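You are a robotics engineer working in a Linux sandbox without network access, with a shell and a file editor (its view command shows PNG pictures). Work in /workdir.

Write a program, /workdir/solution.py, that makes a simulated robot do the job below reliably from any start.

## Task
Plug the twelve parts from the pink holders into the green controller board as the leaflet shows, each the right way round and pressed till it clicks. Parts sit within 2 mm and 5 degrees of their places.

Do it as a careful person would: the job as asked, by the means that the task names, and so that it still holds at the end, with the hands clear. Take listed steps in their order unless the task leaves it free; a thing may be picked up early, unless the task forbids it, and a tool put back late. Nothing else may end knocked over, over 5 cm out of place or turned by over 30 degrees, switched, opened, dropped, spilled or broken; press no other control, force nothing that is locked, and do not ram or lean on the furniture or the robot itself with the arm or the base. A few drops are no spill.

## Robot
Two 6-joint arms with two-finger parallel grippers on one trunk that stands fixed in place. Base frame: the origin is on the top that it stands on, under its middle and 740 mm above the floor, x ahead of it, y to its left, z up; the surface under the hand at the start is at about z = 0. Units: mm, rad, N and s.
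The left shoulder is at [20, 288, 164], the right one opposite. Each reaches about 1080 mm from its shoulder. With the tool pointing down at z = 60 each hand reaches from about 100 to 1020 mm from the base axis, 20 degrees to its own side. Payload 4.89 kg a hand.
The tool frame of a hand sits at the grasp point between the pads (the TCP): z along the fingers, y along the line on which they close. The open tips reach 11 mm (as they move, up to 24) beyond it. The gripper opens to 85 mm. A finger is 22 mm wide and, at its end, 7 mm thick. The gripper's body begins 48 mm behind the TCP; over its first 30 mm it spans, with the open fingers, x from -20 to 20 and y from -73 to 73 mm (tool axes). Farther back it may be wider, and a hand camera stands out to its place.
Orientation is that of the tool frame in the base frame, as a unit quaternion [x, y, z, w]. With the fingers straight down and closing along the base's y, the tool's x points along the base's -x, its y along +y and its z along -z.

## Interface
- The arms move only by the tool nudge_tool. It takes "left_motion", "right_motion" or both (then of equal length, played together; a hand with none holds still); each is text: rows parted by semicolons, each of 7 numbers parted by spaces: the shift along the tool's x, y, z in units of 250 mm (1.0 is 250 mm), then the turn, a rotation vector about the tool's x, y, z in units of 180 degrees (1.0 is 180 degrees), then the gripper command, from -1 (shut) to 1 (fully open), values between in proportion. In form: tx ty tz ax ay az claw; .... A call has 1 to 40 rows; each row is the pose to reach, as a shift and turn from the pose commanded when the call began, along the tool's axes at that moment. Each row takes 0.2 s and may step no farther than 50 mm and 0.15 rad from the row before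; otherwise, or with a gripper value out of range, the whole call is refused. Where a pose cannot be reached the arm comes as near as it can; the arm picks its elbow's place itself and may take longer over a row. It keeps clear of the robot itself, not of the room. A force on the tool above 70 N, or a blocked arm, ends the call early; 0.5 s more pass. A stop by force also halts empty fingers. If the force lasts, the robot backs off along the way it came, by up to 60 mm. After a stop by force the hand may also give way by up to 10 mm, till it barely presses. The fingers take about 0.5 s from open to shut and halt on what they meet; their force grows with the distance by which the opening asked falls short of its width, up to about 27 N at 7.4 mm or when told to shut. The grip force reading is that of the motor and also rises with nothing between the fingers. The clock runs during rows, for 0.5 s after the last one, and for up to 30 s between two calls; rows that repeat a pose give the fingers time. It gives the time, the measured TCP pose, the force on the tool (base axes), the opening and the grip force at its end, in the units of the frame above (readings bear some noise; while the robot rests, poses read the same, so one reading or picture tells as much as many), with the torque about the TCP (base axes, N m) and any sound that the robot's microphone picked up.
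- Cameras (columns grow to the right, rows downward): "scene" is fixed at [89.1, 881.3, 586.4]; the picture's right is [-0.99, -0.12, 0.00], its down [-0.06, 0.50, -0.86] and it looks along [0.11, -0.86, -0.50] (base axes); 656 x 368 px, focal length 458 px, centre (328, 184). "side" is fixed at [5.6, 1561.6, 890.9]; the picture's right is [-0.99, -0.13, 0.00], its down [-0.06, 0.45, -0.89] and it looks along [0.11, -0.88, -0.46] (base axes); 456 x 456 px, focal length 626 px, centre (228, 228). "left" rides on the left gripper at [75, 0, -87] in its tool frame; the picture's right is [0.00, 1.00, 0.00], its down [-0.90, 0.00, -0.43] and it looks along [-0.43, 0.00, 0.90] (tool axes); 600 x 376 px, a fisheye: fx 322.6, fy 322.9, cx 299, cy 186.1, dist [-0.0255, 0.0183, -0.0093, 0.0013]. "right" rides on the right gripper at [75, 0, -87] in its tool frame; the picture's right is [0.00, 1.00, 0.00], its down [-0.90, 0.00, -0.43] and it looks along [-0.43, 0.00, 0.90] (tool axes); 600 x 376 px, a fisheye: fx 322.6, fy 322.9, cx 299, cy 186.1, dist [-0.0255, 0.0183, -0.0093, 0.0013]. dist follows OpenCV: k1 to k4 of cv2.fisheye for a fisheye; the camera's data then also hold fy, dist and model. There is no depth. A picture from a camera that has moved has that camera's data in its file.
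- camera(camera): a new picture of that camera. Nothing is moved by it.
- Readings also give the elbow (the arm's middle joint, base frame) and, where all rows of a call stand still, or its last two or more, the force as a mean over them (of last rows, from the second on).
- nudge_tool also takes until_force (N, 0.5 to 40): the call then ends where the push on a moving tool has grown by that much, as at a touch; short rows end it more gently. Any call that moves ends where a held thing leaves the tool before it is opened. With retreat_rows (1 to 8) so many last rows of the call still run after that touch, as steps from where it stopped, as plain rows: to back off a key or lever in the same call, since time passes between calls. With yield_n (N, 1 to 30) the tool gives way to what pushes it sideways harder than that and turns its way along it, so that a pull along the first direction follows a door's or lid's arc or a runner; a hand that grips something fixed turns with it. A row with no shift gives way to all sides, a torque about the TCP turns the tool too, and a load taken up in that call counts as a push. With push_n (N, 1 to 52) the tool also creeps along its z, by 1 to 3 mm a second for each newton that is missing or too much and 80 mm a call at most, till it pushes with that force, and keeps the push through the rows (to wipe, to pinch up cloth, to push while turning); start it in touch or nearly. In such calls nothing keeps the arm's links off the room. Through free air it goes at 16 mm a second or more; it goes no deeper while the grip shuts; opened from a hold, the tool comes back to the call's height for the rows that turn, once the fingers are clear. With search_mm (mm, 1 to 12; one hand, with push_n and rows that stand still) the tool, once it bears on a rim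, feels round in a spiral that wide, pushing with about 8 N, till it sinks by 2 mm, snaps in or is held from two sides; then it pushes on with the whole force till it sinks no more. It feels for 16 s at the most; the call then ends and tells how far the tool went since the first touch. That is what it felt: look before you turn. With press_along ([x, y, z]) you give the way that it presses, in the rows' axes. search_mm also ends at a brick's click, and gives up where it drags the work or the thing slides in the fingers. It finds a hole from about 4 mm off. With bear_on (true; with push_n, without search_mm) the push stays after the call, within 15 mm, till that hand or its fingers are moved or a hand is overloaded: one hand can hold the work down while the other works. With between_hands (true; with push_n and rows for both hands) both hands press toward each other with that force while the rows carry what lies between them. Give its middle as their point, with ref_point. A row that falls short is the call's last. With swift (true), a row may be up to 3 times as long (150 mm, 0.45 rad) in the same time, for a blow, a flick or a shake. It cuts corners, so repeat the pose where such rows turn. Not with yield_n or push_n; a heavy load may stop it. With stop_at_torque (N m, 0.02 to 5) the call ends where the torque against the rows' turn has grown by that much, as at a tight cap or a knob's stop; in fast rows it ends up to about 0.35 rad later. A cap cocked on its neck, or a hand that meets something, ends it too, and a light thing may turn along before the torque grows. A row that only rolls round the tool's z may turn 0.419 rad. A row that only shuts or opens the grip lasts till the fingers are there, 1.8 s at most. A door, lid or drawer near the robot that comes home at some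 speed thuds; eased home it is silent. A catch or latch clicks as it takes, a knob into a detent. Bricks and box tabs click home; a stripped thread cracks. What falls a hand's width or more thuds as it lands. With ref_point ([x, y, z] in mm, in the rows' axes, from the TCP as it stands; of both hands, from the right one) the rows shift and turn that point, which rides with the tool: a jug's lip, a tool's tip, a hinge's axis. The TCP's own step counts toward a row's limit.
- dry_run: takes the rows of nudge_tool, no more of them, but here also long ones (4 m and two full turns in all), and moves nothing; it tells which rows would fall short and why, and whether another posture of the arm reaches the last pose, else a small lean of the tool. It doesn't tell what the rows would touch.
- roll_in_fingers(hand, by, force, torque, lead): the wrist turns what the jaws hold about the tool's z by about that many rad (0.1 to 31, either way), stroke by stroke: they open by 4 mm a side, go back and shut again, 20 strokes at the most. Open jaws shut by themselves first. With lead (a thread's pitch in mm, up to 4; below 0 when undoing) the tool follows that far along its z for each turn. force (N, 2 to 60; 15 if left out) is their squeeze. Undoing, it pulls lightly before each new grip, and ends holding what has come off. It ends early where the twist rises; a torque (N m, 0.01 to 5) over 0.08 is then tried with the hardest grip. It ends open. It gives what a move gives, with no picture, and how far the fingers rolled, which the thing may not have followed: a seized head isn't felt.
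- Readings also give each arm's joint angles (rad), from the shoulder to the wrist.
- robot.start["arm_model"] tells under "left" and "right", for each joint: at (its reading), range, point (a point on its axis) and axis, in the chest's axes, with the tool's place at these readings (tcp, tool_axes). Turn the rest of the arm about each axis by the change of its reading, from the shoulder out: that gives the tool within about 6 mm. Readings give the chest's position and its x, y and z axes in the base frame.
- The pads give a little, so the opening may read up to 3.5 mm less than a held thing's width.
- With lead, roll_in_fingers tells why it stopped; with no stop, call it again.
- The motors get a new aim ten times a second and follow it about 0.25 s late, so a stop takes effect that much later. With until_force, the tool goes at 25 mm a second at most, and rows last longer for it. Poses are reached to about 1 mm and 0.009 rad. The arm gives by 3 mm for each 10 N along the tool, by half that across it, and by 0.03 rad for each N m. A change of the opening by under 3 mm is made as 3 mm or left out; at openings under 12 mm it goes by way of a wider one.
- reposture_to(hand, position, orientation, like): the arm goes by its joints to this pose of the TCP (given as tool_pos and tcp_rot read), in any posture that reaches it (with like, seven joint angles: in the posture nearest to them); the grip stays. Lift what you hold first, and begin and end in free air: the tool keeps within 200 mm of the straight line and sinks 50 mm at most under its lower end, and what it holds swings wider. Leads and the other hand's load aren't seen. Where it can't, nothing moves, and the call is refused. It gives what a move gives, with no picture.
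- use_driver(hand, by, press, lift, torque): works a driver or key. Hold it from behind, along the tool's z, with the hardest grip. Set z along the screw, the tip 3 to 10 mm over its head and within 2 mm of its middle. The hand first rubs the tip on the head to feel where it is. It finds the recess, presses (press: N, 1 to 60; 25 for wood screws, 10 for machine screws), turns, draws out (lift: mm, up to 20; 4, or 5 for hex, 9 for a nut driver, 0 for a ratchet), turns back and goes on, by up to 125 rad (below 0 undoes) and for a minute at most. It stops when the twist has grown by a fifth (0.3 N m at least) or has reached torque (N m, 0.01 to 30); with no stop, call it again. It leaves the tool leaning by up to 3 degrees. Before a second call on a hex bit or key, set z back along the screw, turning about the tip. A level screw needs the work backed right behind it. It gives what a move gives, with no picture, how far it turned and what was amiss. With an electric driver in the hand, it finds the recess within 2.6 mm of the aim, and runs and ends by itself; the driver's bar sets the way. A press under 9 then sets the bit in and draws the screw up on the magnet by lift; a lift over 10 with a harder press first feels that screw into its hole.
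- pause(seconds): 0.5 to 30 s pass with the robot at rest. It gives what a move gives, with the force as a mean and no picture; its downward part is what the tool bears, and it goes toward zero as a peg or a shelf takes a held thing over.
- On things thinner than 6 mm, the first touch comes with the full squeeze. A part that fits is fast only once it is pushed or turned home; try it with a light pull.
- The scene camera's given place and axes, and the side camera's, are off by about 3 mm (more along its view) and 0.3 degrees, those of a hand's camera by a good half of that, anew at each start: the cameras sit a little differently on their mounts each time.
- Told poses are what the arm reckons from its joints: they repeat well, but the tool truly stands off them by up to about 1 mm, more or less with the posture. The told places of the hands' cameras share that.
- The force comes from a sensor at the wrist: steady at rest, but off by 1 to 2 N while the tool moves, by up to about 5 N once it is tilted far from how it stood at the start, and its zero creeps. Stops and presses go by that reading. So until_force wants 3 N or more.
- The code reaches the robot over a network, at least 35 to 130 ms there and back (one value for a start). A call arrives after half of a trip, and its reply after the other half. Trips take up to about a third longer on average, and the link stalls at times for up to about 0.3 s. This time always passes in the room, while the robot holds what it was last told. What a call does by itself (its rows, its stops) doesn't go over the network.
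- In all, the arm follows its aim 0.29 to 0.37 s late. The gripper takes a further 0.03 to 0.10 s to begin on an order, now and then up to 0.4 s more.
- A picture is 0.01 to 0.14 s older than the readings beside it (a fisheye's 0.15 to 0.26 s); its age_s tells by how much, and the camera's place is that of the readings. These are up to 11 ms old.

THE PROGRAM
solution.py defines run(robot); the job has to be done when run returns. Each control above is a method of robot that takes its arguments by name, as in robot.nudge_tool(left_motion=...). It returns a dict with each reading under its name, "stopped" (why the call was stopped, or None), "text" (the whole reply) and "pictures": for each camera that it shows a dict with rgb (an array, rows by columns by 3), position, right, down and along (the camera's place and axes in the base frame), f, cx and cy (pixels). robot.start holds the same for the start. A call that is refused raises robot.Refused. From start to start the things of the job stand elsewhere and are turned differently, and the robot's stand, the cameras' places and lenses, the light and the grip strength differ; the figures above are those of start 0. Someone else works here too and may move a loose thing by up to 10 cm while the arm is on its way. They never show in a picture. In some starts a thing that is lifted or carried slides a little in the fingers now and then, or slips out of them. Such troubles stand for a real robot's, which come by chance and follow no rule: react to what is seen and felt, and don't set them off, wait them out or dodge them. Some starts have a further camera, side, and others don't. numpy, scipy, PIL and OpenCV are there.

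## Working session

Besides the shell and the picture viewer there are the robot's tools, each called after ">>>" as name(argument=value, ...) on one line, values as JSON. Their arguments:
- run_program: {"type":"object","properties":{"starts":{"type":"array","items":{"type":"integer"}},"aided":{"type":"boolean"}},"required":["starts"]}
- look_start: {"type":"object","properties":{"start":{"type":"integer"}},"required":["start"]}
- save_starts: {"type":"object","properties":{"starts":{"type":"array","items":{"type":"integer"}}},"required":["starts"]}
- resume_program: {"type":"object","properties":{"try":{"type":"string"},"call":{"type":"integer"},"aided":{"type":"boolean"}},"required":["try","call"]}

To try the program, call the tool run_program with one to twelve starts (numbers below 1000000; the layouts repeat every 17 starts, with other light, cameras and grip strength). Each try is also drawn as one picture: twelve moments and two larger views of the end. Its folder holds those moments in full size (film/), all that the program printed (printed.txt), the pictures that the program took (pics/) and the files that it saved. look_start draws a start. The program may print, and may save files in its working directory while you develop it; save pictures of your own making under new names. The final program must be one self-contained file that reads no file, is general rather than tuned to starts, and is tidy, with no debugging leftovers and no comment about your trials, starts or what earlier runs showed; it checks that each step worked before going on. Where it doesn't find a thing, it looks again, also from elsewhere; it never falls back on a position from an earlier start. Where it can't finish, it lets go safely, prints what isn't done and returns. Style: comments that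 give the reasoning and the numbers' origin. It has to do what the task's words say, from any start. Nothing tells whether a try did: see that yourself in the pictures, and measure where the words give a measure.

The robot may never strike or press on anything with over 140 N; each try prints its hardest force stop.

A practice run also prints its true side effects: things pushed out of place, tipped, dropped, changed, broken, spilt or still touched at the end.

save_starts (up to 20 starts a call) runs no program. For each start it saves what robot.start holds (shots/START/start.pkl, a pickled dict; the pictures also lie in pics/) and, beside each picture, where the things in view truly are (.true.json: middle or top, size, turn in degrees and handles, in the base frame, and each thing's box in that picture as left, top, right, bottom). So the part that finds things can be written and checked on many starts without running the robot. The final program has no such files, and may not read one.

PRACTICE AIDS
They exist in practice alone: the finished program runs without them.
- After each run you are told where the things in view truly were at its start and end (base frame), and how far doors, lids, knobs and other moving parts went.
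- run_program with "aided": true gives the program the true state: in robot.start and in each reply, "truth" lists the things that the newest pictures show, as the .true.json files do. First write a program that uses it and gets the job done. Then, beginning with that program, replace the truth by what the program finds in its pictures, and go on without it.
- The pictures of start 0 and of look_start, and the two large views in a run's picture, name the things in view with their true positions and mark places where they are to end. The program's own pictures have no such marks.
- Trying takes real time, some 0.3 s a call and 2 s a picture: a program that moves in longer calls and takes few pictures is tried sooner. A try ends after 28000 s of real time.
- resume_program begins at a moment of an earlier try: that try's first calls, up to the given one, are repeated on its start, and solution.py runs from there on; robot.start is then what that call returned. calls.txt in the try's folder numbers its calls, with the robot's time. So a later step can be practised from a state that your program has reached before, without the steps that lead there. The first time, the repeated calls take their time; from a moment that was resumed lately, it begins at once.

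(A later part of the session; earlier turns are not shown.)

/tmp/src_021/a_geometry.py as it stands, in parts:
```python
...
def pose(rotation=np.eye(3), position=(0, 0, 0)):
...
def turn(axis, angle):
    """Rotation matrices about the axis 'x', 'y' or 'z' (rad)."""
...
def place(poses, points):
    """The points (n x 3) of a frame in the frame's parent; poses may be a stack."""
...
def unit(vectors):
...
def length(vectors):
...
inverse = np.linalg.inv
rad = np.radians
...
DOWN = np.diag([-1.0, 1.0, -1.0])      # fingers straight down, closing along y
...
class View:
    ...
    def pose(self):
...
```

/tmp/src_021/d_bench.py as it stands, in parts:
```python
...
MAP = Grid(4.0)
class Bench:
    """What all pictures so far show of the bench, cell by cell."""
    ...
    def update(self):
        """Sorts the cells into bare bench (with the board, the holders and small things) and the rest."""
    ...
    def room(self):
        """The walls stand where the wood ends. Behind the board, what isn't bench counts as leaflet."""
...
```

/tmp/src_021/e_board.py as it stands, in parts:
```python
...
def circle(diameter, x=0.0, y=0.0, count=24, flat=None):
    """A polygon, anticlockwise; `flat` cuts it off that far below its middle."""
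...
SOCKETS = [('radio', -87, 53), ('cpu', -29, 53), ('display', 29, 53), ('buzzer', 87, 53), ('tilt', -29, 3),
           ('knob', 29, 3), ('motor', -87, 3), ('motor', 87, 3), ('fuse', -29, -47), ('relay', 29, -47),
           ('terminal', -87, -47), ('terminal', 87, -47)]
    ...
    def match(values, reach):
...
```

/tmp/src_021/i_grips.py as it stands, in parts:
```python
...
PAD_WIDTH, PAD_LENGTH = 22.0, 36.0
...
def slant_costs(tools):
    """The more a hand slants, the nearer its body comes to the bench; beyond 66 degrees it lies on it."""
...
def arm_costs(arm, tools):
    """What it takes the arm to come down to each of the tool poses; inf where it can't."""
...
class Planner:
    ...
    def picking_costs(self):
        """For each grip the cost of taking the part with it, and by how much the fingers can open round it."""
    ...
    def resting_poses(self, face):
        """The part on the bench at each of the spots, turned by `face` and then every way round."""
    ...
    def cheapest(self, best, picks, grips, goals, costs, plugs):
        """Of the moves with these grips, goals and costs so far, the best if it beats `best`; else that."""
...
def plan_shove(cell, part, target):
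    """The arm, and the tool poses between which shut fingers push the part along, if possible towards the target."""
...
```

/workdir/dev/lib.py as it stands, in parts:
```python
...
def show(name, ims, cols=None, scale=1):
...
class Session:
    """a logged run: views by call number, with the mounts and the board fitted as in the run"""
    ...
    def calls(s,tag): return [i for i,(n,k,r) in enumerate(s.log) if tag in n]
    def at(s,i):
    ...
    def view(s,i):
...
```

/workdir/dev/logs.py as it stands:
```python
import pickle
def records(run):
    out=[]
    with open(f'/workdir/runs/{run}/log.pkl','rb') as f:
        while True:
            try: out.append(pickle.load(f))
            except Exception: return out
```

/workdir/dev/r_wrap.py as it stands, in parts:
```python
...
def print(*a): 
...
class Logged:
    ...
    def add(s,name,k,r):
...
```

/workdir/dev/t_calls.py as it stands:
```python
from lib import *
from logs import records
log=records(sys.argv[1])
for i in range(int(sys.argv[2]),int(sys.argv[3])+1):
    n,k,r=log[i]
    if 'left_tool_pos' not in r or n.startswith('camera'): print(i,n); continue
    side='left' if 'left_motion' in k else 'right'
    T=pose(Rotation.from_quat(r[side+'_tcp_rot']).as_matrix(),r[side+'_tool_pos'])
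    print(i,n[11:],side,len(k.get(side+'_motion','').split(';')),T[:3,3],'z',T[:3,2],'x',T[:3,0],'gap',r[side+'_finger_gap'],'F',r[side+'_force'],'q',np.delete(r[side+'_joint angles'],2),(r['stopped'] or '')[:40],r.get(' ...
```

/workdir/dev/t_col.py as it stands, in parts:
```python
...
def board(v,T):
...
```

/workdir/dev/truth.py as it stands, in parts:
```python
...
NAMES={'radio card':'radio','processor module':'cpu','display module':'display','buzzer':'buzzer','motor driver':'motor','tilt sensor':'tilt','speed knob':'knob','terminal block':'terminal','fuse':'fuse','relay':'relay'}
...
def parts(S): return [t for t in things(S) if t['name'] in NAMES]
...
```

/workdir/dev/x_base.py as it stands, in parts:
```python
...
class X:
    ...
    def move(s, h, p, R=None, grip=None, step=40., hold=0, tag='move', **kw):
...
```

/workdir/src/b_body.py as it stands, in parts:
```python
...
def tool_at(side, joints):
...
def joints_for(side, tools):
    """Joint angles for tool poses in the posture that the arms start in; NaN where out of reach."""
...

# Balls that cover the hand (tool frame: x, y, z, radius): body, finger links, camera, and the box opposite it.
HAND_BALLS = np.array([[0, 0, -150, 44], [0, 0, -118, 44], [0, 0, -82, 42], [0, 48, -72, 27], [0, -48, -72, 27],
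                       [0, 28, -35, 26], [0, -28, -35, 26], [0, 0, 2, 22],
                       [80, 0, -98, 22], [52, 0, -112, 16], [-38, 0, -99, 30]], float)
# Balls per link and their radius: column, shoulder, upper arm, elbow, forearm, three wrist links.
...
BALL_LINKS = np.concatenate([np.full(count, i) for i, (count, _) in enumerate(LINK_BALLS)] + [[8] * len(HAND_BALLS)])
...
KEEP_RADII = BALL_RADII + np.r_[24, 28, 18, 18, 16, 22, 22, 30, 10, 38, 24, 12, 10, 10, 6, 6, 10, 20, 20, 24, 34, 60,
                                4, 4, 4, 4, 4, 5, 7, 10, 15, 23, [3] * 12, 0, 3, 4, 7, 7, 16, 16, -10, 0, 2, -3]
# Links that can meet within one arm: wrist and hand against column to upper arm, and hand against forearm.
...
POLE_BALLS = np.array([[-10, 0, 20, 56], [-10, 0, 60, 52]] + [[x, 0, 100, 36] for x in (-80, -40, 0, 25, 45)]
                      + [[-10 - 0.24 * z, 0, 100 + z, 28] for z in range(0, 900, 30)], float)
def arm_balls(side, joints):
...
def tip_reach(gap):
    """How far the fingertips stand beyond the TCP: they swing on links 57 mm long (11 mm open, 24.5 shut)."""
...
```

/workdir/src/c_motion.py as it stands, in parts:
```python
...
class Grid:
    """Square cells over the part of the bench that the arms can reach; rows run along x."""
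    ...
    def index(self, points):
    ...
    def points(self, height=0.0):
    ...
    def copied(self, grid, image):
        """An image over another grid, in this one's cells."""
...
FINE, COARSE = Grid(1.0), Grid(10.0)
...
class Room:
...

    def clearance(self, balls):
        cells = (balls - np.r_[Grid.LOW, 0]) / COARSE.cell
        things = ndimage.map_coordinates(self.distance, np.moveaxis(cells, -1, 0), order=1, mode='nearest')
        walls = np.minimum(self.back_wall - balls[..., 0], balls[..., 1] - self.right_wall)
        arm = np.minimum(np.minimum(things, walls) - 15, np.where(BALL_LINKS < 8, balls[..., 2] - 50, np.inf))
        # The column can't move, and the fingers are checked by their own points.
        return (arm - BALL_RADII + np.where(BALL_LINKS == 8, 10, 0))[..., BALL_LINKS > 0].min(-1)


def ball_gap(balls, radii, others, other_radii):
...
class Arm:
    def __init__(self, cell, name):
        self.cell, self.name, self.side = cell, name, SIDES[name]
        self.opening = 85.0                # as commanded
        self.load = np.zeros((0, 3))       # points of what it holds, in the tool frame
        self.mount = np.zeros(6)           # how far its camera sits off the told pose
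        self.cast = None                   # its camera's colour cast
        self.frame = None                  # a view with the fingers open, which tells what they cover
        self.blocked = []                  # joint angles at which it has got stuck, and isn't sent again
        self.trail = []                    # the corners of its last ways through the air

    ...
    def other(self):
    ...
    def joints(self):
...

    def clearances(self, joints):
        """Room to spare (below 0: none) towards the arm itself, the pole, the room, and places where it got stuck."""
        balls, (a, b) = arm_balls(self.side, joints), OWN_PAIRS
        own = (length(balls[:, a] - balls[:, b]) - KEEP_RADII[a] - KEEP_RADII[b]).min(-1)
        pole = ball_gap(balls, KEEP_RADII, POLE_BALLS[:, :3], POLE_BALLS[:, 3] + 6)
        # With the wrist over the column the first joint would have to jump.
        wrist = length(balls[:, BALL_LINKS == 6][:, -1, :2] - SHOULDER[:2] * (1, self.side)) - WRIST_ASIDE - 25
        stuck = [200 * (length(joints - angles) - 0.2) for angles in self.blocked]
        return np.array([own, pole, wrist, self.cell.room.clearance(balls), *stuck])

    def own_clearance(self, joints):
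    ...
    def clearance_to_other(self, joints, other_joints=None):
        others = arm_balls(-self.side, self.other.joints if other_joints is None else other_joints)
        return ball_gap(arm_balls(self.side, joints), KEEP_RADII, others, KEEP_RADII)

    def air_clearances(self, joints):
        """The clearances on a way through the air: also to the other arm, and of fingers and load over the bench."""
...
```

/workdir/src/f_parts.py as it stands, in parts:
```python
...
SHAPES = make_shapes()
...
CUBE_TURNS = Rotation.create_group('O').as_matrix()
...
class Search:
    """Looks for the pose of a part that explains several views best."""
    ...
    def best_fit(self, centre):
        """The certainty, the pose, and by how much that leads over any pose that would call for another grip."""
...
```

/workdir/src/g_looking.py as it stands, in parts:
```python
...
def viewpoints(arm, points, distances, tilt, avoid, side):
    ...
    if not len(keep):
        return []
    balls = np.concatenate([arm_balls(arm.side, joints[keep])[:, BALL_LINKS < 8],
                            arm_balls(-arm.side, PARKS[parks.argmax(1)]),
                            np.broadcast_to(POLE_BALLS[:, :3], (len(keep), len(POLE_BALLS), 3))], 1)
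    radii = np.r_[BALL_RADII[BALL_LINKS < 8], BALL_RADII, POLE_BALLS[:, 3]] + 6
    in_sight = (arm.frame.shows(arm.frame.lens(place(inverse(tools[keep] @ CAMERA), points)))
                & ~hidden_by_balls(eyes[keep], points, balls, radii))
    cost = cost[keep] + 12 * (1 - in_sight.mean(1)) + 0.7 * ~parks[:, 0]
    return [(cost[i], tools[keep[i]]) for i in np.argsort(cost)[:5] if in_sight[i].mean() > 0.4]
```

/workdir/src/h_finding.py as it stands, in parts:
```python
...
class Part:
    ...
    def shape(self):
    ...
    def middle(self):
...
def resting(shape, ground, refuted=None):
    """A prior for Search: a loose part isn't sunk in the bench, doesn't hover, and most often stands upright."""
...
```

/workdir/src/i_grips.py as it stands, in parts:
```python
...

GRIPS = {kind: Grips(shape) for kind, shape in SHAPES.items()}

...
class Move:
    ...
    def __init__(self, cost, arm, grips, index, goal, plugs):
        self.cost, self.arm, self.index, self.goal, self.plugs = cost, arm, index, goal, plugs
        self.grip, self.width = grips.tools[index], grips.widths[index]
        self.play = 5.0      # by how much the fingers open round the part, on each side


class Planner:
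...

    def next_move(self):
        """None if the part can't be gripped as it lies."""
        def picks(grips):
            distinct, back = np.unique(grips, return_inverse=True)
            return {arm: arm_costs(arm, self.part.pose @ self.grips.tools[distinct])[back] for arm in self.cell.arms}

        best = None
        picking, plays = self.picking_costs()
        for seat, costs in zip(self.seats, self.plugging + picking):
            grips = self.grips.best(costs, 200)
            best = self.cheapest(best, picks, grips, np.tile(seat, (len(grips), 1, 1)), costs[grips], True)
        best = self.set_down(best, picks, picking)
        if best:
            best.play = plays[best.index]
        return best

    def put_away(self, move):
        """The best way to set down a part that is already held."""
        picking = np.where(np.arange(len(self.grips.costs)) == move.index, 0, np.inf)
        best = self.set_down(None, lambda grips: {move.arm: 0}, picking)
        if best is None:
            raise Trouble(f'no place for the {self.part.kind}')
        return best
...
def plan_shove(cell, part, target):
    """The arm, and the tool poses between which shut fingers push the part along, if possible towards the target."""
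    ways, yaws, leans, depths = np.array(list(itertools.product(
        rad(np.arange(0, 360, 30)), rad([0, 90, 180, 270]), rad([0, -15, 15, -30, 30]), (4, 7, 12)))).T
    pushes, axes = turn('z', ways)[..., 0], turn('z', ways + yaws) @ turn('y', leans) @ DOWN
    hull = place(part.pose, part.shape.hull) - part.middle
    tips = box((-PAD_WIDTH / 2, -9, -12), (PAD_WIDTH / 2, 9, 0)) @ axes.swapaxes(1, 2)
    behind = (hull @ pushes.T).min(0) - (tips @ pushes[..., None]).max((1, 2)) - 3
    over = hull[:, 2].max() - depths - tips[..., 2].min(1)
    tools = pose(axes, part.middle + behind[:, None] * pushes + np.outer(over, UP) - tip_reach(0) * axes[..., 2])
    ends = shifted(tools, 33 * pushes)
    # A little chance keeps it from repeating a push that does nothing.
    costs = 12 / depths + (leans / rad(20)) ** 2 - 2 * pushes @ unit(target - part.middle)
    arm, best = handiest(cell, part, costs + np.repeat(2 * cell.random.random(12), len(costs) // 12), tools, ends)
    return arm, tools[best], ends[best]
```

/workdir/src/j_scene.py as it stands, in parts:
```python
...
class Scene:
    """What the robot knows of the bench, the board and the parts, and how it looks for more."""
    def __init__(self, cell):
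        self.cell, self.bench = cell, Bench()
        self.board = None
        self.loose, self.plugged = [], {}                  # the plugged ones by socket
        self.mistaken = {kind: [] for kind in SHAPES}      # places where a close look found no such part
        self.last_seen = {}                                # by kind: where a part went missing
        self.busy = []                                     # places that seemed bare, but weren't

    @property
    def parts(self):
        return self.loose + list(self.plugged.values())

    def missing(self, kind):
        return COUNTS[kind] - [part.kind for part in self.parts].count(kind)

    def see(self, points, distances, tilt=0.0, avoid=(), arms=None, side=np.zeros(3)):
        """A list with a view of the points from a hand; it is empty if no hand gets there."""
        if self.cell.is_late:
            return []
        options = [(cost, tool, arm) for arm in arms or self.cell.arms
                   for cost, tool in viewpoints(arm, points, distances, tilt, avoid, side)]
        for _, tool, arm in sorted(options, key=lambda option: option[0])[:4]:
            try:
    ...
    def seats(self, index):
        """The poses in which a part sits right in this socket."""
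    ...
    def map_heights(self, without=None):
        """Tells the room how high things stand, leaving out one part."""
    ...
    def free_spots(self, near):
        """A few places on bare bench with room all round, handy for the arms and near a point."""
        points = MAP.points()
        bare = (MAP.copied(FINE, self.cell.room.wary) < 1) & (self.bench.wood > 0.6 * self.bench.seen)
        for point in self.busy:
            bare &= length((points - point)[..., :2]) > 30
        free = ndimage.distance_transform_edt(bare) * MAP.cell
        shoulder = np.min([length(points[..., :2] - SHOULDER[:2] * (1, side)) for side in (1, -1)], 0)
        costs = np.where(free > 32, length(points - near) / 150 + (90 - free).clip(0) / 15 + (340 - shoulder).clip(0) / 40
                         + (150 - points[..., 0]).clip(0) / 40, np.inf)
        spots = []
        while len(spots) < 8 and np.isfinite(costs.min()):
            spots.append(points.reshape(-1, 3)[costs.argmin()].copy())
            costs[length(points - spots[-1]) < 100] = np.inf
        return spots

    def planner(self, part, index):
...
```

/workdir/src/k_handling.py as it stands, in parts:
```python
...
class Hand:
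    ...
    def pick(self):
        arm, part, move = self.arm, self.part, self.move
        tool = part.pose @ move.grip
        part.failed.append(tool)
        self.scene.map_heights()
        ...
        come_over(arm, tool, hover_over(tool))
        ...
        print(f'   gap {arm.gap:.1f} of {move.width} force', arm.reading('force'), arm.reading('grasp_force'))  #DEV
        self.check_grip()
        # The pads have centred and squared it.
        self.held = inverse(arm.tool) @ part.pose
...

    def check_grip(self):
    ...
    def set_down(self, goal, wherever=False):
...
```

```bash
cd /workdir; cat >> dev/lib.py <<'E'
def rebuilt(S,upto=10**6):
    """the Scene of a logged run, with its map and board"""
    b=Bench(); calls=[i for i in S.calls('map_bench/see/look') if i<upto]
    for i in calls[:9]: b.add(S.view(i))
    b.board=S.board; b.update(); sc=Scene(S.cell); sc.bench=b; sc.board=S.board; S.cell.room=b.room(); sc.map_heights(); return sc
E
cat > dev/t_awk.py <<'E'
from lib import *
S=Session('022_start13'); sc=rebuilt(S); room=S.cell.room
print('walls',room.back_wall,room.right_wall)
V=[S.view(i) for i in (423,426,431)]
c=np.array([592,-216,12.]); part=Part('motor',None,1)
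cert,part.pose,lead=Search(SHAPES['motor'],V,c,resting(SHAPES['motor'],room.near)).best_fit(c); print(cert,lead,part.pose)
pickle.dump(part.pose,open('/tmp/awk_pose.pkl','wb'))
part.examined=True; sc.loose=[part]; S.at(431)
P=sc.planner(part,7); print(P.spots)
g=P.grips; tools=part.pose@g.tools; sl=slant_costs(tools); print(len(tools),np.isfinite(sl).sum())
costs,plays=P.picking_costs(); ok=np.isfinite(costs); print('room ok',ok.sum())
for arm in S.cell.arms:
    a=arm_costs(arm,tools[ok]); print(arm.name,np.isfinite(a).sum())
    q=joints_for(arm.side,tools[ok]); v=np.isfinite(q).all(1)
    if v.any():
        cl=arm.clearances(q[v]); i=np.argsort(-cl.min(0))[:5]
        for j in i: print('  ',cl[:,j],tools[ok][v][j][:3,2],tools[ok][v][j][:3,1],q[v][j])
im=np.dstack([room.near.clip(0,60)*4]*3); 
tall=(room.distance<=0).sum(-1)*10; im[...,0]=FINE.copied(COARSE,tall)*0.9
r,cc=FINE.index(c); cv2.circle(im,(int(cc),int(r)),12,(0,255,0),2)
show('map',[im[::-1,::-1][150:1100,300:1800]],scale=0.7)
E
python dev/t_awk.py
```

```text
walls 694.0 -648.0
0.3861674773684074 0.30423136731358164 [[  -0.82   -0.43   -0.37  596.58]
 [  -0.57    0.63    0.52 -222.79]
 [   0.01    0.64   -0.76   20.45]
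 [   0.      0.      0.      1.  ]]
[[ 486. -356.    0.]
 [ 402. -436.    0.]
 [ 382. -536.    0.]
 [ 482. -540.    0.]
 [ 450. -260.    0.]
 [ 586. -348.    0.]
 [  98.  -80.    0.]
 [ 478.  348.    0.]]
4844 520
room ok 151
left 0
   [ 76.06 150.7  709.5  -32.32] [-0.11  0.14 -0.98] [-0.82 -0.57  0.01] [0.72 1.07 0.67 1.57 1.6  2.9 ]
   [ 76.06 150.7  709.49 -32.37] [-0.11  0.14 -0.98] [ 0.82  0.57 -0.01] [ 0.72  1.07  0.67  1.57  1.6  -0.24]
   [ 76.08 149.69 714.4  -33.2 ] [-0.11  0.14 -0.98] [-0.82 -0.57  0.01] [0.72 1.09 0.63 1.55 1.6  2.9 ]
   [ 76.08 149.69 714.39 -33.25] [-0.11  0.14 -0.98] [ 0.82  0.57 -0.01] [ 0.72  1.09  0.63  1.55  1.6  -0.24]
   [ 76.06 150.71 709.14 -34.29] [-0.11  0.14 -0.98] [-0.82 -0.57  0.01] [0.72 1.07 0.68 1.57 1.6  2.9 ]
right 0
   [ 86.72 155.97 430.07  -8.92] [-0.11  0.14 -0.98] [-0.82 -0.57  0.01] [ 0.04  0.45  1.86  2.21  1.43 -2.14]
   [ 86.73 155.97 429.96  -9.13] [-0.11  0.14 -0.98] [-0.82 -0.57  0.01] [ 0.04  0.45  1.86  2.21  1.43 -2.14]
   [ 86.73 155.97 429.79  -9.47] [-0.11  0.14 -0.98] [-0.82 -0.57  0.01] [ 0.04  0.46  1.87  2.22  1.43 -2.14]
   [ 86.77 155.99 428.7  -12.54] [-0.11  0.14 -0.98] [-0.82 -0.57  0.01] [ 0.05  0.44  1.86  2.2   1.43 -2.13]
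   [ 86.77 155.99 428.6  -12.75] [-0.11  0.14 -0.98] [-0.82 -0.57  0.01] [ 0.05  0.44  1.86  2.2   1.43 -2.13]
```

View /workdir/v/map.png

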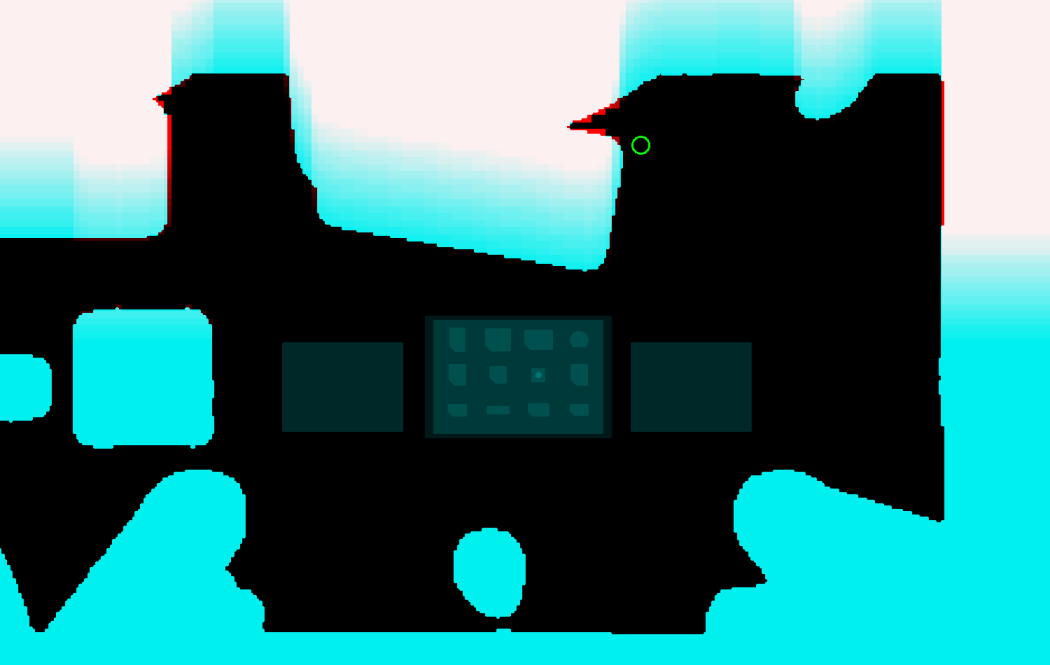

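```bash
cd /workdir; cat > dev/t_short.py <<'E'
from lib import *
for run in sys.argv[1:]:
    calls=sorted({int(m[1]) for l in open(f'runs/{run}/out.txt') for m in [re.match(r'\[(\d+)\]\s+(recover from|see|recover again):.* short',l)] if m})
    S=Session(run); sc=rebuilt(S)
    for i in calls:
        S.at(i); arm=next(a for a in S.cell.arms if a.name+'_motion' in S.log[i][1])
        b=arm_balls(arm.side,arm.joints); o=arm_balls(-arm.side,arm.other.joints)
        d=length(b[:,None]-o)-KEEP_RADII[:,None]-KEEP_RADII; a,c=np.unravel_index(d.argmin(),d.shape)
        p=length(b[:,None]-POLE_BALLS[:,:3])-KEEP_RADII[:,None]-POLE_BALLS[:,3]-6; pa,pc=np.unravel_index(p.argmin(),p.shape)
        print(run,i,S.log[i][0][-28:],arm.name,'over other own pole wrist room',arm.air_clearances(arm.joints[None]).round()[0],'pair',a,BALL_LINKS[a],c,BALL_LINKS[c],'pole',pa,BALL_LINKS[pa],pc,arm.joints,arm.other.joints)
E
python dev/t_short.py 022_start33 022_start9 022_start13 019_start16 020_start4; awk -F'[][]' '$2>=780 && $2<=800' runs/022_start13/out.txt | cut -c1-190;  python dev/t_calls.py 022_start13 789 793
```

```text
022_start33 272 :pick/come_over/go/go_joints left over other own pole wrist room [325.  14.  80.  59. 527.  52.] pair 31 4 47 8 pole 21 3 21 [ 1.35  0.47  0.85  1.18  1.54 -1.12] [ 0.01 -0.46  1.11  0.65  1.57  0.01]
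022_start33 275 :pick/come_over/go/go_joints left over other own pole wrist room [324.  14.  80.  59. 527.  52.] pair 31 4 49 8 pole 21 3 21 [ 1.35  0.47  0.85  1.18  1.54 -1.12] [ 0.01 -0.46  1.11  0.65  1.57  0.01]
022_start33 278 :pick/come_over/go/go_joints left over other own pole wrist room [324.  14.  80.  59. 527.  52.] pair 31 4 49 8 pole 21 3 21 [ 1.35  0.47  0.85  1.18  1.54 -1.12] [ 0.01 -0.46  1.11  0.65  1.57  0.01]
022_start33 281 :pick/come_over/go/go_joints left over other own pole wrist room [324.  14.  80.  59. 527.  52.] pair 31 4 49 8 pole 21 3 21 [ 1.35  0.47  0.85  1.18  1.54 -1.12] [ 0.01 -0.46  1.11  0.65  1.57  0.01]
022_start33 284 :pick/come_over/go/go_joints left over other own pole wrist room [324.  14.  80.  59. 527.  52.] pair 31 4 49 8 pole 21 3 21 [ 1.35  0.47  0.85  1.18  1.54 -1.12] [ 0.01 -0.46  1.11  0.65  1.57  0.01]
022_start33 287 :pick/come_over/go/go_joints left over other own pole wrist room [324.  14.  80.  59. 527.  52.] pair 31 4 49 8 pole 21 3 21 [ 1.35  0.47  0.85  1.18  1.54 -1.12] [ 0.01 -0.46  1.11  0.65  1.57  0.01]
022_start9 126 l:map_bench/see/go/go_joints right over other own pole wrist room [333.  12.  76.  25. 422.  52.] pair 41 7 49 8 pole 49 8 17 [ 1.49  0.19  1.23  1.15  1.6  -0.24] [1.51 0.   0.5  0.5  1.58 0.01]
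022_start9 393 :pick/come_over/go/go_joints left over other own pole wrist room [ 28.  12. 115.  44. 442.  52.] pair 50 8 2 0 pole 21 3 20 [1.12 0.59 1.84 2.79 0.86 2.09] [1.49 0.01 0.49 0.49 1.57 0.  ]
022_start9 396 :pick/come_over/go/go_joints left over other own pole wrist room [ 17.   5. 115.  44. 441.  52.] pair 50 8 3 0 pole 21 3 20 [1.12 0.59 1.84 2.79 0.86 1.54] [1.49 0.01 0.49 0.49 1.57 0.  ]
022_start13 556 ool:examine/see/go/go_joints right over other own pole wrist room [ 39. 371.  80. 156. 363.  -0.] pair 21 3 48 8 pole 8 1 6 [-0.02  0.29  2.02  2.63  1.54  1.15] [ 0.02 -0.44  1.09  0.65  1.58  0.02]
019_start16 210 carry/come_over/go/go_joints right over other own pole wrist room [-73. 360.  99. 157. 320. -32.] pair 21 3 21 3 pole 8 1 6 [0.12 0.27 2.18 2.23 1.22 2.5 ] [-0.   -0.45  1.1   0.65  1.57  0.  ]
019_start16 211 carry/come_over/go/go_joints right over other own pole wrist room [  6. 308. 111. 160. 271.  52.] pair 50 8 8 1 pole 8 1 1 [0.32 0.18 2.33 2.51 0.95 2.17] [-0.   -0.45  1.1   0.65  1.57  0.  ]
020_start4 642 :set_down/let_go/reach/slide right over other own pole wrist room [  7. 157.  65.  87. 723.  45.] pair 21 3 8 1 pole 21 3 6 [0.78 1.4  0.02 0.56 1.77 2.97] [ 0.   -0.45  1.1   0.65  1.57  0.  ]
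[786]    examine motor n2 [ 625.5 -208.6   11. ] yaw -150 z -0.76 c 0.39 lead 0.29
[789]    examine motor n3 [ 625.7 -208.6   11.4] yaw -150 z -0.76 c 0.39 lead 0.27
[789]       truth [('motor', [625.0, -208.0, 12.0], -151.0, 141)]
[789]    shove right [ 605. -244.   47.] [ 622. -216.   47.]
[793] TROUBLE the right hand stopped 4 mm short (None)
[800]    examine motor n2 [ 625.5 -209.5   13. ] yaw -150 z -0.76 c 0.35 lead 0.25
789 camera:work_on/part_for/examine/see/look
790 fill_socket/work_on/shove/set_opening right 3 [ 212.6 -286.3  617.5] z [ 0.  0. -1.] x [-1. -0. -0.] gap 0.0 F [0.3, 0.1, -0.1] q [-0.01 -0.45  1.1   0.65  1.57 -0.01]  
791 shove/come_over/make_way/go_joints left 13 [537.6  -2.  460.8] z [ 0.12 -0.11 -0.99] x [-0.77  0.61 -0.16] gap 85.2 F [-0.4, -0.3, 0.1] q [ 0.49  0.25  1.04  1.45  1.53 -0.17]  
792 shove/come_over/make_way/go_joints left 13 [211.9 283.9 618. ] z [ 0.  0. -1.] x [-1.  0.  0.] gap 85.2 F [-0.2, -0.2, 0.6] q [ 0.02 -0.44  1.09  0.65  1.57  0.02]  
793 shove/come_over/go/go_joints right 19 [ 602.6 -246.7   90.2] z [ 0.25  0.43 -0.87] x [-0.44 -0.75 -0.5 ] gap 0.0 F [0.5, -1.2, 1.3] q [-0.14  0.27  2.15  2.63  1.09 -1.13]  
```

```bash
cd /workdir; ls runs/*/dry.pkl; grep -l "dry.pkl" dev/*.py; cat dev/t_hit.py | head -50
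```

```text
runs/016_start19/dry.pkl
runs/016_start2/dry.pkl
runs/016_start36/dry.pkl
dev/r_dry.py
from lib import *
S=Session('019_start16')
b=Bench()
for i in [i for i in S.calls('map_bench/see/look') if i<38]: b.add(S.view(i))
b.board=S.board; b.update(); S.cell.room=room=b.room()
print(room.back_wall,room.right_wall)
arm=S.cell.arms[1]
for i in range(208,213):
    n,k,r=S.log[i]; S.at(i-1); T0=arm.tool; q0=arm.joints
    S.at(i); print(i,n,r.get('time_s'),'from',T0[:3,3],q0,'to',arm.tool[:3,3],arm.joints, r.get('right_force'))
    if 'right_motion' in k and i in(210,211):
        rows=np.array([x.split() for x in k['right_motion'].split(';')],float)
        T=np.array([nudged(T0,x[:6]*(250,250,250,np.pi,np.pi,np.pi)) for x in rows]); q=joints_for(-1,T)
        B=arm_balls(-1,q)
        for t,qq,c,bb in zip(T,q,room.clearance(B),B): print('   ',t[:3,3].round(),t[:3,2],qq,round(c),bb[bb[:,0].argmax()].round())
im=np.dstack([b.flat*255]*3).astype(np.uint8); im[...,0]=(b.wood/(b.seen+1e-9)*255).clip(0,255)
show('flat',[im[::-1,::-1]],scale=2)
```

```bash
cd /workdir; cat > dev/t_keep.py <<'E'
from lib import *
D=[e for f in glob.glob('runs/*/dry.pkl') for e in pickle.load(open(f,'rb'))]
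free=[];stop=[]
for Q,L,kind,text in D:
    m=re.search(r'fall short: rows? (\d+)',text)
    n=int(m[1])-1 if m else len(Q)
    if m and 'meet' not in text: continue
    free+=[(-1,q,L) for q in Q[max(n-3,0):n]] if n>0 else []
    if m and n>0: stop.append((-1,Q[n],L))
for run,i in (('022_start33',272),('022_start9',126),('022_start9',393),('022_start9',396)):
    S=Session(run); S.at(i); arm=next(a for a in S.cell.arms if a.name+'_motion' in S.log[i][1]); stop.append((arm.side,arm.joints,arm.other.joints))
def clear(e,extra):
    side,q,o=e; R=np.r_[KEEP_RADII,extra[:,3]]; links=np.r_[BALL_LINKS,[8]*len(extra)]
    b=np.r_[arm_balls(side,q),place(tool_at(side,q),extra[:,:3])]; ob=np.r_[arm_balls(-side,o),place(tool_at(-side,o),extra[:,:3])]
    a,c=np.nonzero((links[:,None]>=6)&(links<=2)|(links[:,None]==8)&(links==4))
    return np.array([(length(b[a]-b[c])-R[a]-R[c]).min(),ball_gap(b,R,POLE_BALLS[:,:3],POLE_BALLS[:,3]+6),ball_gap(b,R,ob,R)])
print(len(D),len(free),len(stop))
for y,z,r in ((0,0,0),(42,-5,20),(42,-5,26),(42,-8,32),(48,-20,30),(48,-20,36),(45,-25,36),(45,-25,42)):
    ex=np.array([[0,y,z,r],[0,-y,z,r]],float)
    s=np.array([clear(e,ex).min() for e in stop]); f=np.array([clear(e,ex).min() for e in free])
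    print(y,z,r,'stops pct',np.percentile(s,[5,50,90,97,100]).round(),'>0:',(s>0).sum(),s[-4:].round(),'free',np.percentile(f,[5,25,50]).round())
E
python dev/t_keep.py
```

```text
675 1836 546
0 0 0 stops pct [-36. -13.  -3.   0.  21.] >0: 17 [14. 12. 12.  5.] free [-35. -16.  -9.]
42 -5 20 stops pct [-36. -13.  -4.  -1.  14.] >0: 11 [14.  7.  4. -3.] free [-35. -16. -10.]
42 -5 26 stops pct [-36. -14.  -4.  -2.  14.] >0: 9 [14.  1. -2. -9.] free [-35. -17. -10.]
42 -8 32 stops pct [-36. -16.  -5.  -2.  11.] >0: 7 [ 11.  -2.  -5. -13.] free [-36. -18. -11.]
48 -20 30 stops pct [-36. -15.  -5.  -2.  12.] >0: 9 [ 7. 12.  6. -5.] free [-37. -17. -11.]
48 -20 36 stops pct [-36. -17.  -6.  -2.   6.] >0: 7 [  1.   6.   0. -11.] free [-38. -20. -13.]
45 -25 36 stops pct [-36. -16.  -6.  -2.   9.] >0: 9 [ 4.  9.  5. -6.] free [-37. -18. -12.]
45 -25 42 stops pct [-37. -19.  -7.  -3.   6.] >0: 5 [ -2.   3.  -1. -12.] free [-39. -22. -14.]
```

```bash
cd /workdir; cp -r src /tmp/src_022; python - <<'E'
def sub(p,*pairs):
    s=open(p).read()
    for a,b in pairs:
        assert s.count(a)==1,(p,a,s.count(a)); s=s.replace(a,b)
    open(p,'w').write(s)
sub('src/b_body.py',
("""# Balls that cover the hand (tool frame: x, y, z, radius): body, finger links, camera, and the box opposite it.
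""","""# Balls that cover the hand (tool frame: x, y, z, radius): body, finger links, fingers both shut and open, camera,
# and the box opposite it.
"""),
("[0, 28, -35, 26], [0, -28, -35, 26], [0, 0, 2, 22],\n","[0, 28, -35, 26], [0, -28, -35, 26], [0, 0, 2, 22], [0, 46, -14, 24], [0, -46, -14, 24],\n"),
("0, 3, 4, 7, 7, 16, 16, -10, 0, 2, -3]","0, 3, 4, 7, 7, 16, 16, -10, 14, 14, 0, 2, -3]"))
sub('src/c_motion.py',
("""    def clearance(self, balls):
        cells = (balls - np.r_[Grid.LOW, 0]) / COARSE.cell
        things = ndimage.map_coordinates(self.distance, np.moveaxis(cells, -1, 0), order=1, mode='nearest')
        walls""","""    def from_tall_things(self, points):
        cells = (points - np.r_[Grid.LOW, 0]) / COARSE.cell
        return ndimage.map_coordinates(self.distance, np.moveaxis(cells, -1, 0), order=1, mode='nearest')

    def clearance(self, balls):
        things = self.from_tall_things(balls)
        walls"""),
("""        self.blocked = []                  # joint angles at which it has got stuck, and isn't sent again
""","""        self.blocked = []                  # joint angles at which it has got stuck, and isn't sent again
"""),
("""        stuck = [200 * (length(joints - angles) - 0.2) for angles in self.blocked]
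        return np.array([own, pole, wrist, self.cell.room.clearance(balls), *stuck])
""","""        stuck = [200 * (length(joints - angles) - 0.2) for angles in self.blocked]
        return np.array([own - self.caution, pole - self.caution, wrist, self.cell.room.clearance(balls), *stuck])
"""),
("""        return ball_gap(arm_balls(self.side, joints), KEEP_RADII, others, KEEP_RADII)
""","""        return ball_gap(arm_balls(self.side, joints), KEEP_RADII, others, KEEP_RADII) - self.caution
"""),
("""    def clearances(self, joints):
""","""    @property
    def caution(self):
        \"\"\"If the arm has got stuck, the robot may want more room between its parts than is reckoned here.\"\"\"
        return 8 * min(len(self.blocked), 3)

    def clearances(self, joints):
"""))
sub('src/g_looking.py',
("""    cost = cost[keep] + 12 * (1 - in_sight.mean(1)) + 0.7 * ~parks[:, 0]
""","""    behind_leaflet = cell.room.from_tall_things(np.linspace(target, eyes[keep], 12)[2:]).min(0) < 0
    cost = cost[keep] + 12 * (1 - in_sight.mean(1)) + 0.7 * ~parks[:, 0] + 8 * behind_leaflet
"""))
sub('src/i_grips.py',
("""GRIPS = {kind""","""class SkewGrips(Grips):
    \"\"\"Grips across a part's corners, for one that lies where no two opposite faces can be got at.

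    It turns as the pads shut, so that these only serve to fetch it to a better place.
    \"\"\"

    def __init__(self, part):
        yaws, leans, rolls, heights = np.array(list(itertools.product(
            rad(range(0, 360, 15)), rad(range(-60, 61, 15)), rad([0, -15, 15, -30, 30]), (2.5, 6, 10)))).T
        axes = turn('z', yaws) @ turn('y', leans) @ turn('x', rolls) @ DOWN
        hull = place(part.pose, part.shape.hull) - part.middle
        across = hull @ axes[..., 1].T
        self.widths = 3 * np.ceil(np.ptp(across, axis=0) / 3)
        # The lowest corner of the fingertips stays `heights` over the part's lowest point.
        tips = hull[:, 2].min() + heights + (PAD_WIDTH / 2 * np.abs(axes[:, 2, 0])
                                             + (self.widths / 2 + 12) * np.abs(axes[:, 2, 1]))
        depths = tips / axes[:, 2, 2]      # of the fingertips beyond the part's middle
        centres = (across.min(0) + across.max(0))[:, None] / 2 * axes[..., 1]
        self.tools = inverse(part.pose) @ pose(axes, part.middle + centres
                                               + (depths - tip_reach(self.widths))[:, None] * axes[..., 2])
        self.costs = np.where(depths > -7, self.widths / 10 - depths.clip(max=4) / 3, np.inf)
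        self.families = np.arange(len(axes)) // 3


GRIPS = {kind"""),
("""        self.grip, self.width = grips.tools[index], grips.widths[index]
""","""        self.grips, self.grip, self.width = grips, grips.tools[index], grips.widths[index]
"""),
("""    def next_move(self):
        \"\"\"None if the part can't be gripped as it lies.\"\"\"
        def picks(grips):
            distinct, back = np.unique(grips, return_inverse=True)
            return {arm: arm_costs(arm, self.part.pose @ self.grips.tools[distinct])[back] for arm in self.cell.arms}

        best = None
        picking, plays = self.picking_costs()
        for seat, costs in zip(self.seats, self.plugging + picking):
            grips = self.grips.best(costs, 200)
            best = self.cheapest(best, picks, grips, np.tile(seat, (len(grips), 1, 1)), costs[grips], True)
        best = self.set_down(best, picks, picking)
        if best:
            best.play = plays[best.index]
        return best

    def put_away(self, move):
        \"\"\"The best way to set down a part that is already held.\"\"\"
        picking = np.where(np.arange(len(self.grips.costs)) == move.index, 0, np.inf)
        best = self.set_down(None, lambda grips: {move.arm: 0}, picking)
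        if best is None:
""","""    def fetch(self, where, picks, picking):
        \"\"\"The best move to one of the spots that leaves the part the same way up as at this pose.\"\"\"
        if not len(self.spots):
            return None
        poses, grips = self.resting_poses(where[:3, :3]), self.grips.best(picking, 600)
        costs = np.add.outer(picking[grips], 0.1 * (np.arange(len(poses)) // 12))
        return self.cheapest(None, picks, np.repeat(grips, len(poses)), np.tile(poses, (len(grips), 1, 1)),
                             costs.ravel(), False)

    def next_move(self):
        \"\"\"None if the part can't be gripped as it lies.\"\"\"
        def picks(grips):
            distinct, back = np.unique(grips, return_inverse=True)
            return {arm: arm_costs(arm, self.part.pose @ self.grips.tools[distinct])[back] for arm in self.cell.arms}

        best = None
        picking, plays = self.picking_costs()
        for seat, costs in zip(self.seats, self.plugging + picking):
            grips = self.grips.best(costs, 200)
            best = self.cheapest(best, picks, grips, np.tile(seat, (len(grips), 1, 1)), costs[grips], True)
        best = self.set_down(best, picks, picking)
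        if not best:
            self.grips = SkewGrips(self.part)
            picking, plays = self.picking_costs()
            best = self.fetch(self.part.pose, picks, picking)
        if best:
            best.play = plays[best.index]
        return best

    def put_away(self, move):
        \"\"\"The best way to set down a part that is already held.\"\"\"
        def picks(_):
            return {move.arm: 0}

        self.grips, picking = move.grips, np.where(np.arange(len(move.grips.costs)) == move.index, 0, np.inf)
        best = self.fetch(move.goal, picks, picking) if move.is_skew else self.set_down(None, picks, picking)
        if best is None:
"""),
("""        self.play = 5.0      # by how""","""        self.is_skew = isinstance(grips, SkewGrips)
        self.play = 5.0      # by how"""),
("""    costs = 12 / depths + (leans / rad(20)) ** 2 - 2 * pushes @ unit(target - part.middle)
""","""    towards = pushes @ unit(target - part.middle)
    costs = np.where(towards > -0.3, 12 / depths + (leans / rad(20)) ** 2 - 2 * towards, np.inf)
"""),
("push the part along, if possible towards the target.","push the part along, rather towards the target."))
sub('src/k_handling.py',
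("""        self.check_grip()
        # The pads have centred""","""        if move.is_skew and arm.gap > 6:      # the part has turned, to a width that can't be foreseen
            move.width = arm.gap
        self.check_grip()
        # The pads have centred"""))
sub('src/j_scene.py',
("""        costs = np.where(free > 32, length(points - near) / 150 + (90 - free).clip(0) / 15 + (340 - shoulder).clip(0) / 40
                         + (150 - points[..., 0]).clip(0) / 40, np.inf)
""","""        # A part that slips or topples rolls a little, and shouldn't end against the leaflet or a wall.
        edge = ndimage.distance_transform_edt(self.bench.flat) * MAP.cell
        costs = np.where(free > 32, length(points - near) / 150 + (90 - free).clip(0) / 15 + (170 - edge).clip(0) / 50
                         + (340 - shoulder).clip(0) / 40 + (150 - points[..., 0]).clip(0) / 40, np.inf)
"""))
E
python dev/build.py && python dev/lint.py
cat > dev/t_zone.py <<'E'
from lib import *
# which places on the bench can a dropped part be got back from?
run,n,seed=sys.argv[1],int(sys.argv[2]),int(sys.argv[3])
S=Session(run); sc=rebuilt(S); room=S.cell.room; rng=np.random.default_rng(seed); out=[]
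base=room.near.copy(); edge=ndimage.distance_transform_edt(sc.bench.flat)*MAP.cell
t0=time.time()
while len(out)<n:
    p=np.array([rng.uniform(-60,690),rng.uniform(-650,520),0])
    if edge[MAP.index(p)]>75 and min(length(p[:2]-(60,420)),length(p[:2]-(60,-420)))>260: continue
    index=rng.integers(12); kind=SOCKETS[index][0]; sh=SHAPES[kind]
    R=turn('z',rng.uniform(0,7))@CUBE_TURNS[rng.integers(24)]; T=pose(R,p-R@sh.middle); H=place(T,sh.hull)
    if not sc.bench.flat[MAP.index(H)].all() or base[FINE.index(H)].max()>0: continue
    T[2,3]-=H[:,2].min(); part=Part(kind,T,1); part.examined=True; sc.loose=[part]
    try:
        m=sc.planner(part,index).next_move()
        if m: r='skew' if m.is_skew else 'move'
        else:
            sc.map_heights(); plan_shove(S.cell,part,(sc.free_spots(part.middle)+[sc.board[:3,3]])[0]); r='shove'
    except Stuck: r='stuck'
    out.append((r,kind,T,p))
pickle.dump(out,open(f'/tmp/zone_{run}_{seed}.pkl','wb'))
print({k:[o[0] for o in out].count(k) for k in('move','skew','shove','stuck')},time.time()-t0)
im=np.dstack([base.clip(0,60)*2]*3).astype(np.uint8).copy()
for r,kind,T,p in out:
    a,b=FINE.index(p); cv2.circle(im,(int(b),int(a)),8,dict(move=(0,255,0),skew=(0,160,255),shove=(255,255,0),stuck=(255,0,0))[r],-1)
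show(f'zone{seed}',[im[::-1,::-1][200:1100,400:1700]],scale=0.7)
E
(python dev/t_zone.py 022_start13 120 1 &  python dev/t_zone.py 022_start33 120 2; wait)
```

```text
{'move': 78, 'skew': 30, 'shove': 0, 'stuck': 12} 51.70145606994629
{'move': 83, 'skew': 24, 'shove': 0, 'stuck': 13} 58.99056625366211
```

View /workdir/v/zone1.png

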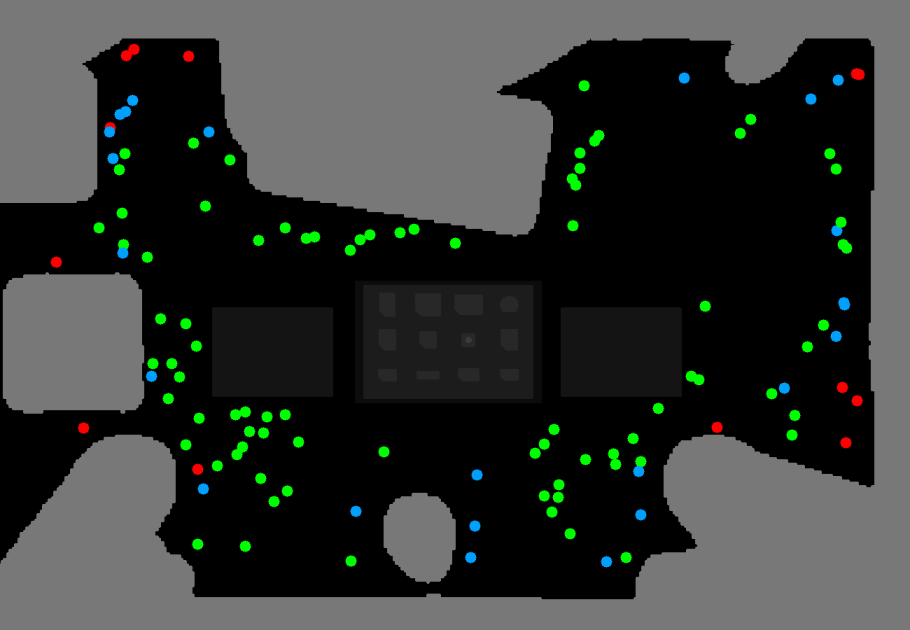

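View /workdir/v/zone2.png

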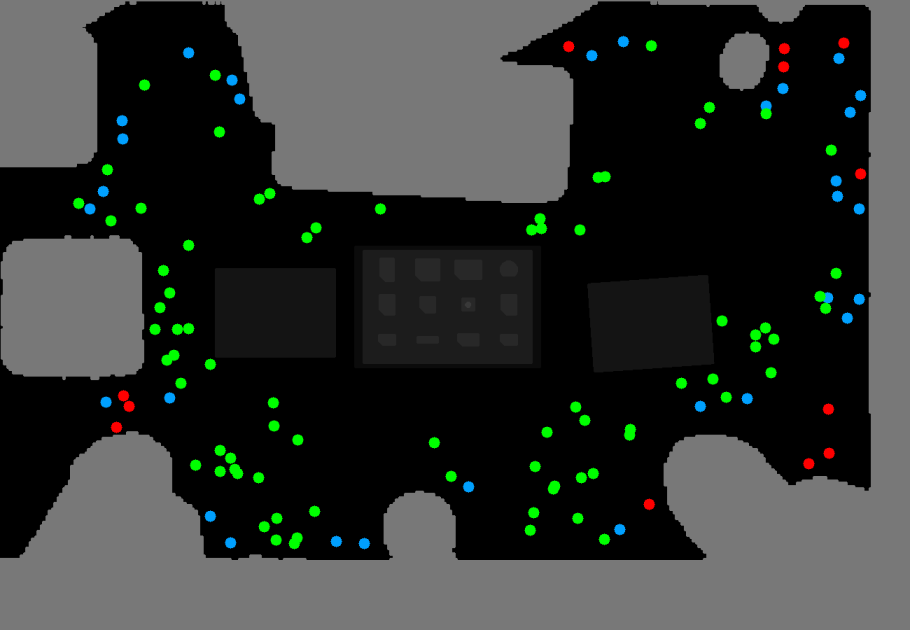

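```bash
cd /workdir; cat > dev/t_layouts.py <<'E'
from lib import *
for run in sys.argv[1:]:
    S=Session(run); sc=rebuilt(S); parts=[]
    for i in S.calls('map_bench/see/look')[:9]:
        for t in S.log[i][2].get('truth') or []:
            if t['name'] in NAMES and all(length(p.middle[:2]-t['centre'][:2])>5 for p in parts):
                k=NAMES[t['name']]; sh=SHAPES[k]; R=turn('z',rad(t['yaw']))@turn('x',rad(t.get('tilt',0)))
                T=pose(R,np.array(t['centre'])-R@sh.middle); T[2,3]+=max(0,-place(T,sh.hull)[:,2].min()); p=Part(k,T,1); p.examined=True; parts.append(p)
    sc.loose=parts; out=[]
    for index,(kind,_,_) in enumerate(SOCKETS):
        seat=sc.seats(index)[0]; c=sorted([p for p in sc.loose if p.kind==kind],key=lambda p:length(p.middle-seat[:3,3]))
        if not c: continue
        p=c[0]; m=sc.planner(p,index).next_move()
        out.append(f"{kind[:3]}:{m.arm.name[0]}{m.cost:.0f}{'' if m.plugs else 'S' if m.is_skew else '*'}" if m else f'{kind}:NONE')
        sc.loose.remove(p); p.pose=seat; sc.plugged[index]=p
    print(run,*out)
E
grep -n "NAMES" dev/truth.py | head -3; (python dev/t_layouts.py 022_start0 019_start1 019_start2 020_start3 020_start4 020_start5 020_start6 020_start7 021_start8 > /tmp/a.txt 2>&1 & python dev/t_layouts.py 022_start9 021_start10 021_start11 021_start12 022_start13 019_start14 022_start15 022_start16 > /tmp/b.txt 2>&1; wait); cat /tmp/a.txt /tmp/b.txt
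```

```text
2:NAMES={'radio card':'radio','processor module':'cpu','display module':'display','buzzer':'buzzer','motor driver':'motor','tilt sensor':'tilt','speed knob':'knob','terminal block':'terminal','fuse':'fuse','relay':'relay'}
9:def parts(S): return [t for t in things(S) if t['name'] in NAMES]
15:        if r<250 or t['tilt'] or t['foot_top_z'][0]>1 or np.hypot(*c[:2])<150: s.append(f"{NAMES[t['name']]}({c[0]:.0f},{c[1]:.0f}) r{r:.0f} t{t['tilt']} z{t['foot_top_z'][0]:.0f}")
022_start0 rad:l3 cpu:r2 dis:l3 buz:l7 til:r2 kno:r2 mot:l2 mot:r18* fus:l1 rel:l1 ter:r2 ter:l2
019_start1 rad:l2 cpu:l2 dis:l4 buz:r8* til:r5 kno:l2 mot:l7 mot:l2 fus:r3 rel:l6* ter:r1 ter:r2
019_start2 rad:r20* cpu:l3 dis:r2 buz:r16* tilt:NONE kno:r2 mot:l3 mot:r2 fus:l11 rel:r2 ter:r9* ter:r20*
020_start3 rad:r2 cpu:l2 dis:r2 buz:l2 til:l2 kno:r2 mot:r2 mot:l2 fus:r1 rel:r1 ter:l1 ter:r11*
020_start4 rad:r2 cpu:l2 dis:r2 buz:l2 til:r2 kno:r2 mot:l2 mot:l7* fus:r19* rel:r1 ter:l3 ter:l21*
020_start5 rad:r20* cpu:r2 dis:l2 buz:l9* til:l2 kno:r2 mot:l2 mot:l12* fus:r1 rel:r1 ter:r3 ter:l1
020_start6 rad:l2 cpu:r2 dis:r14 buz:r3 til:l2 kno:l2 mot:l2 mot:r2 fus:l1 rel:l1 ter:l1 ter:l4
020_start7 rad:r3 cpu:l2 dis:l6 buz:l16* til:l2 kno:r2 mot:r2 mot:l2 fus:l2 rel:l9* ter:r2 ter:r2
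021_start8 rad:l3 cpu:r6 dis:r2 buz:l9* til:r2 kno:r2 mot:l2 mot:l2 fus:l4 rel:r2 ter:l2 ter:r20*
022_start9 rad:r4 cpu:l3 dis:r5 buz:l2 til:l2 kno:r3 mot:r5 mot:l2 fus:r1 rel:r4S ter:r3 ter:r1
021_start10 rad:r19* cpu:l3 dis:r2 buz:l2 til:r2 kno:l2 mot:r2 mot:l2 fus:l1 rel:l1 ter:l9* ter:r1
021_start11 rad:r3 cpu:r2 dis:l2 buz:l3 til:r5 kno:l3 mot:l2 mot:l2 fus:l1 rel:l2 ter:r1 ter:r10*
021_start12 rad:r4 cpu:l2 dis:l2 buz:r16* til:r4S kno:l3 mot:l2 mot:l2 fus:l20* rel:l1 ter:r2 ter:l2
022_start13 rad:r2 cpu:r2 dis:l3 buz:r5 til:r2 kno:l2 mot:l2 mot:r5 fus:l1 rel:l1 ter:l1 ter:r1
019_start14 rad:l2 cpu:r2 dis:r2 buz:l21* til:l2 kno:l4 mot:l7 mot:r7* fus:l1 rel:l1 ter:l1 ter:l19*
022_start15 rad:r4 cpu:l3 dis:l2 buz:l2 til:l2 kno:l2 mot:r2 mot:l2 fus:r2 rel:l7* ter:r1 ter:l1
022_start16 rad:r3 cpu:l4 dis:l2 buz:r16* til:r2 kno:l9* mot:r6 mot:l3 fus:r2 rel:l1 ter:l1 ter:l1
```

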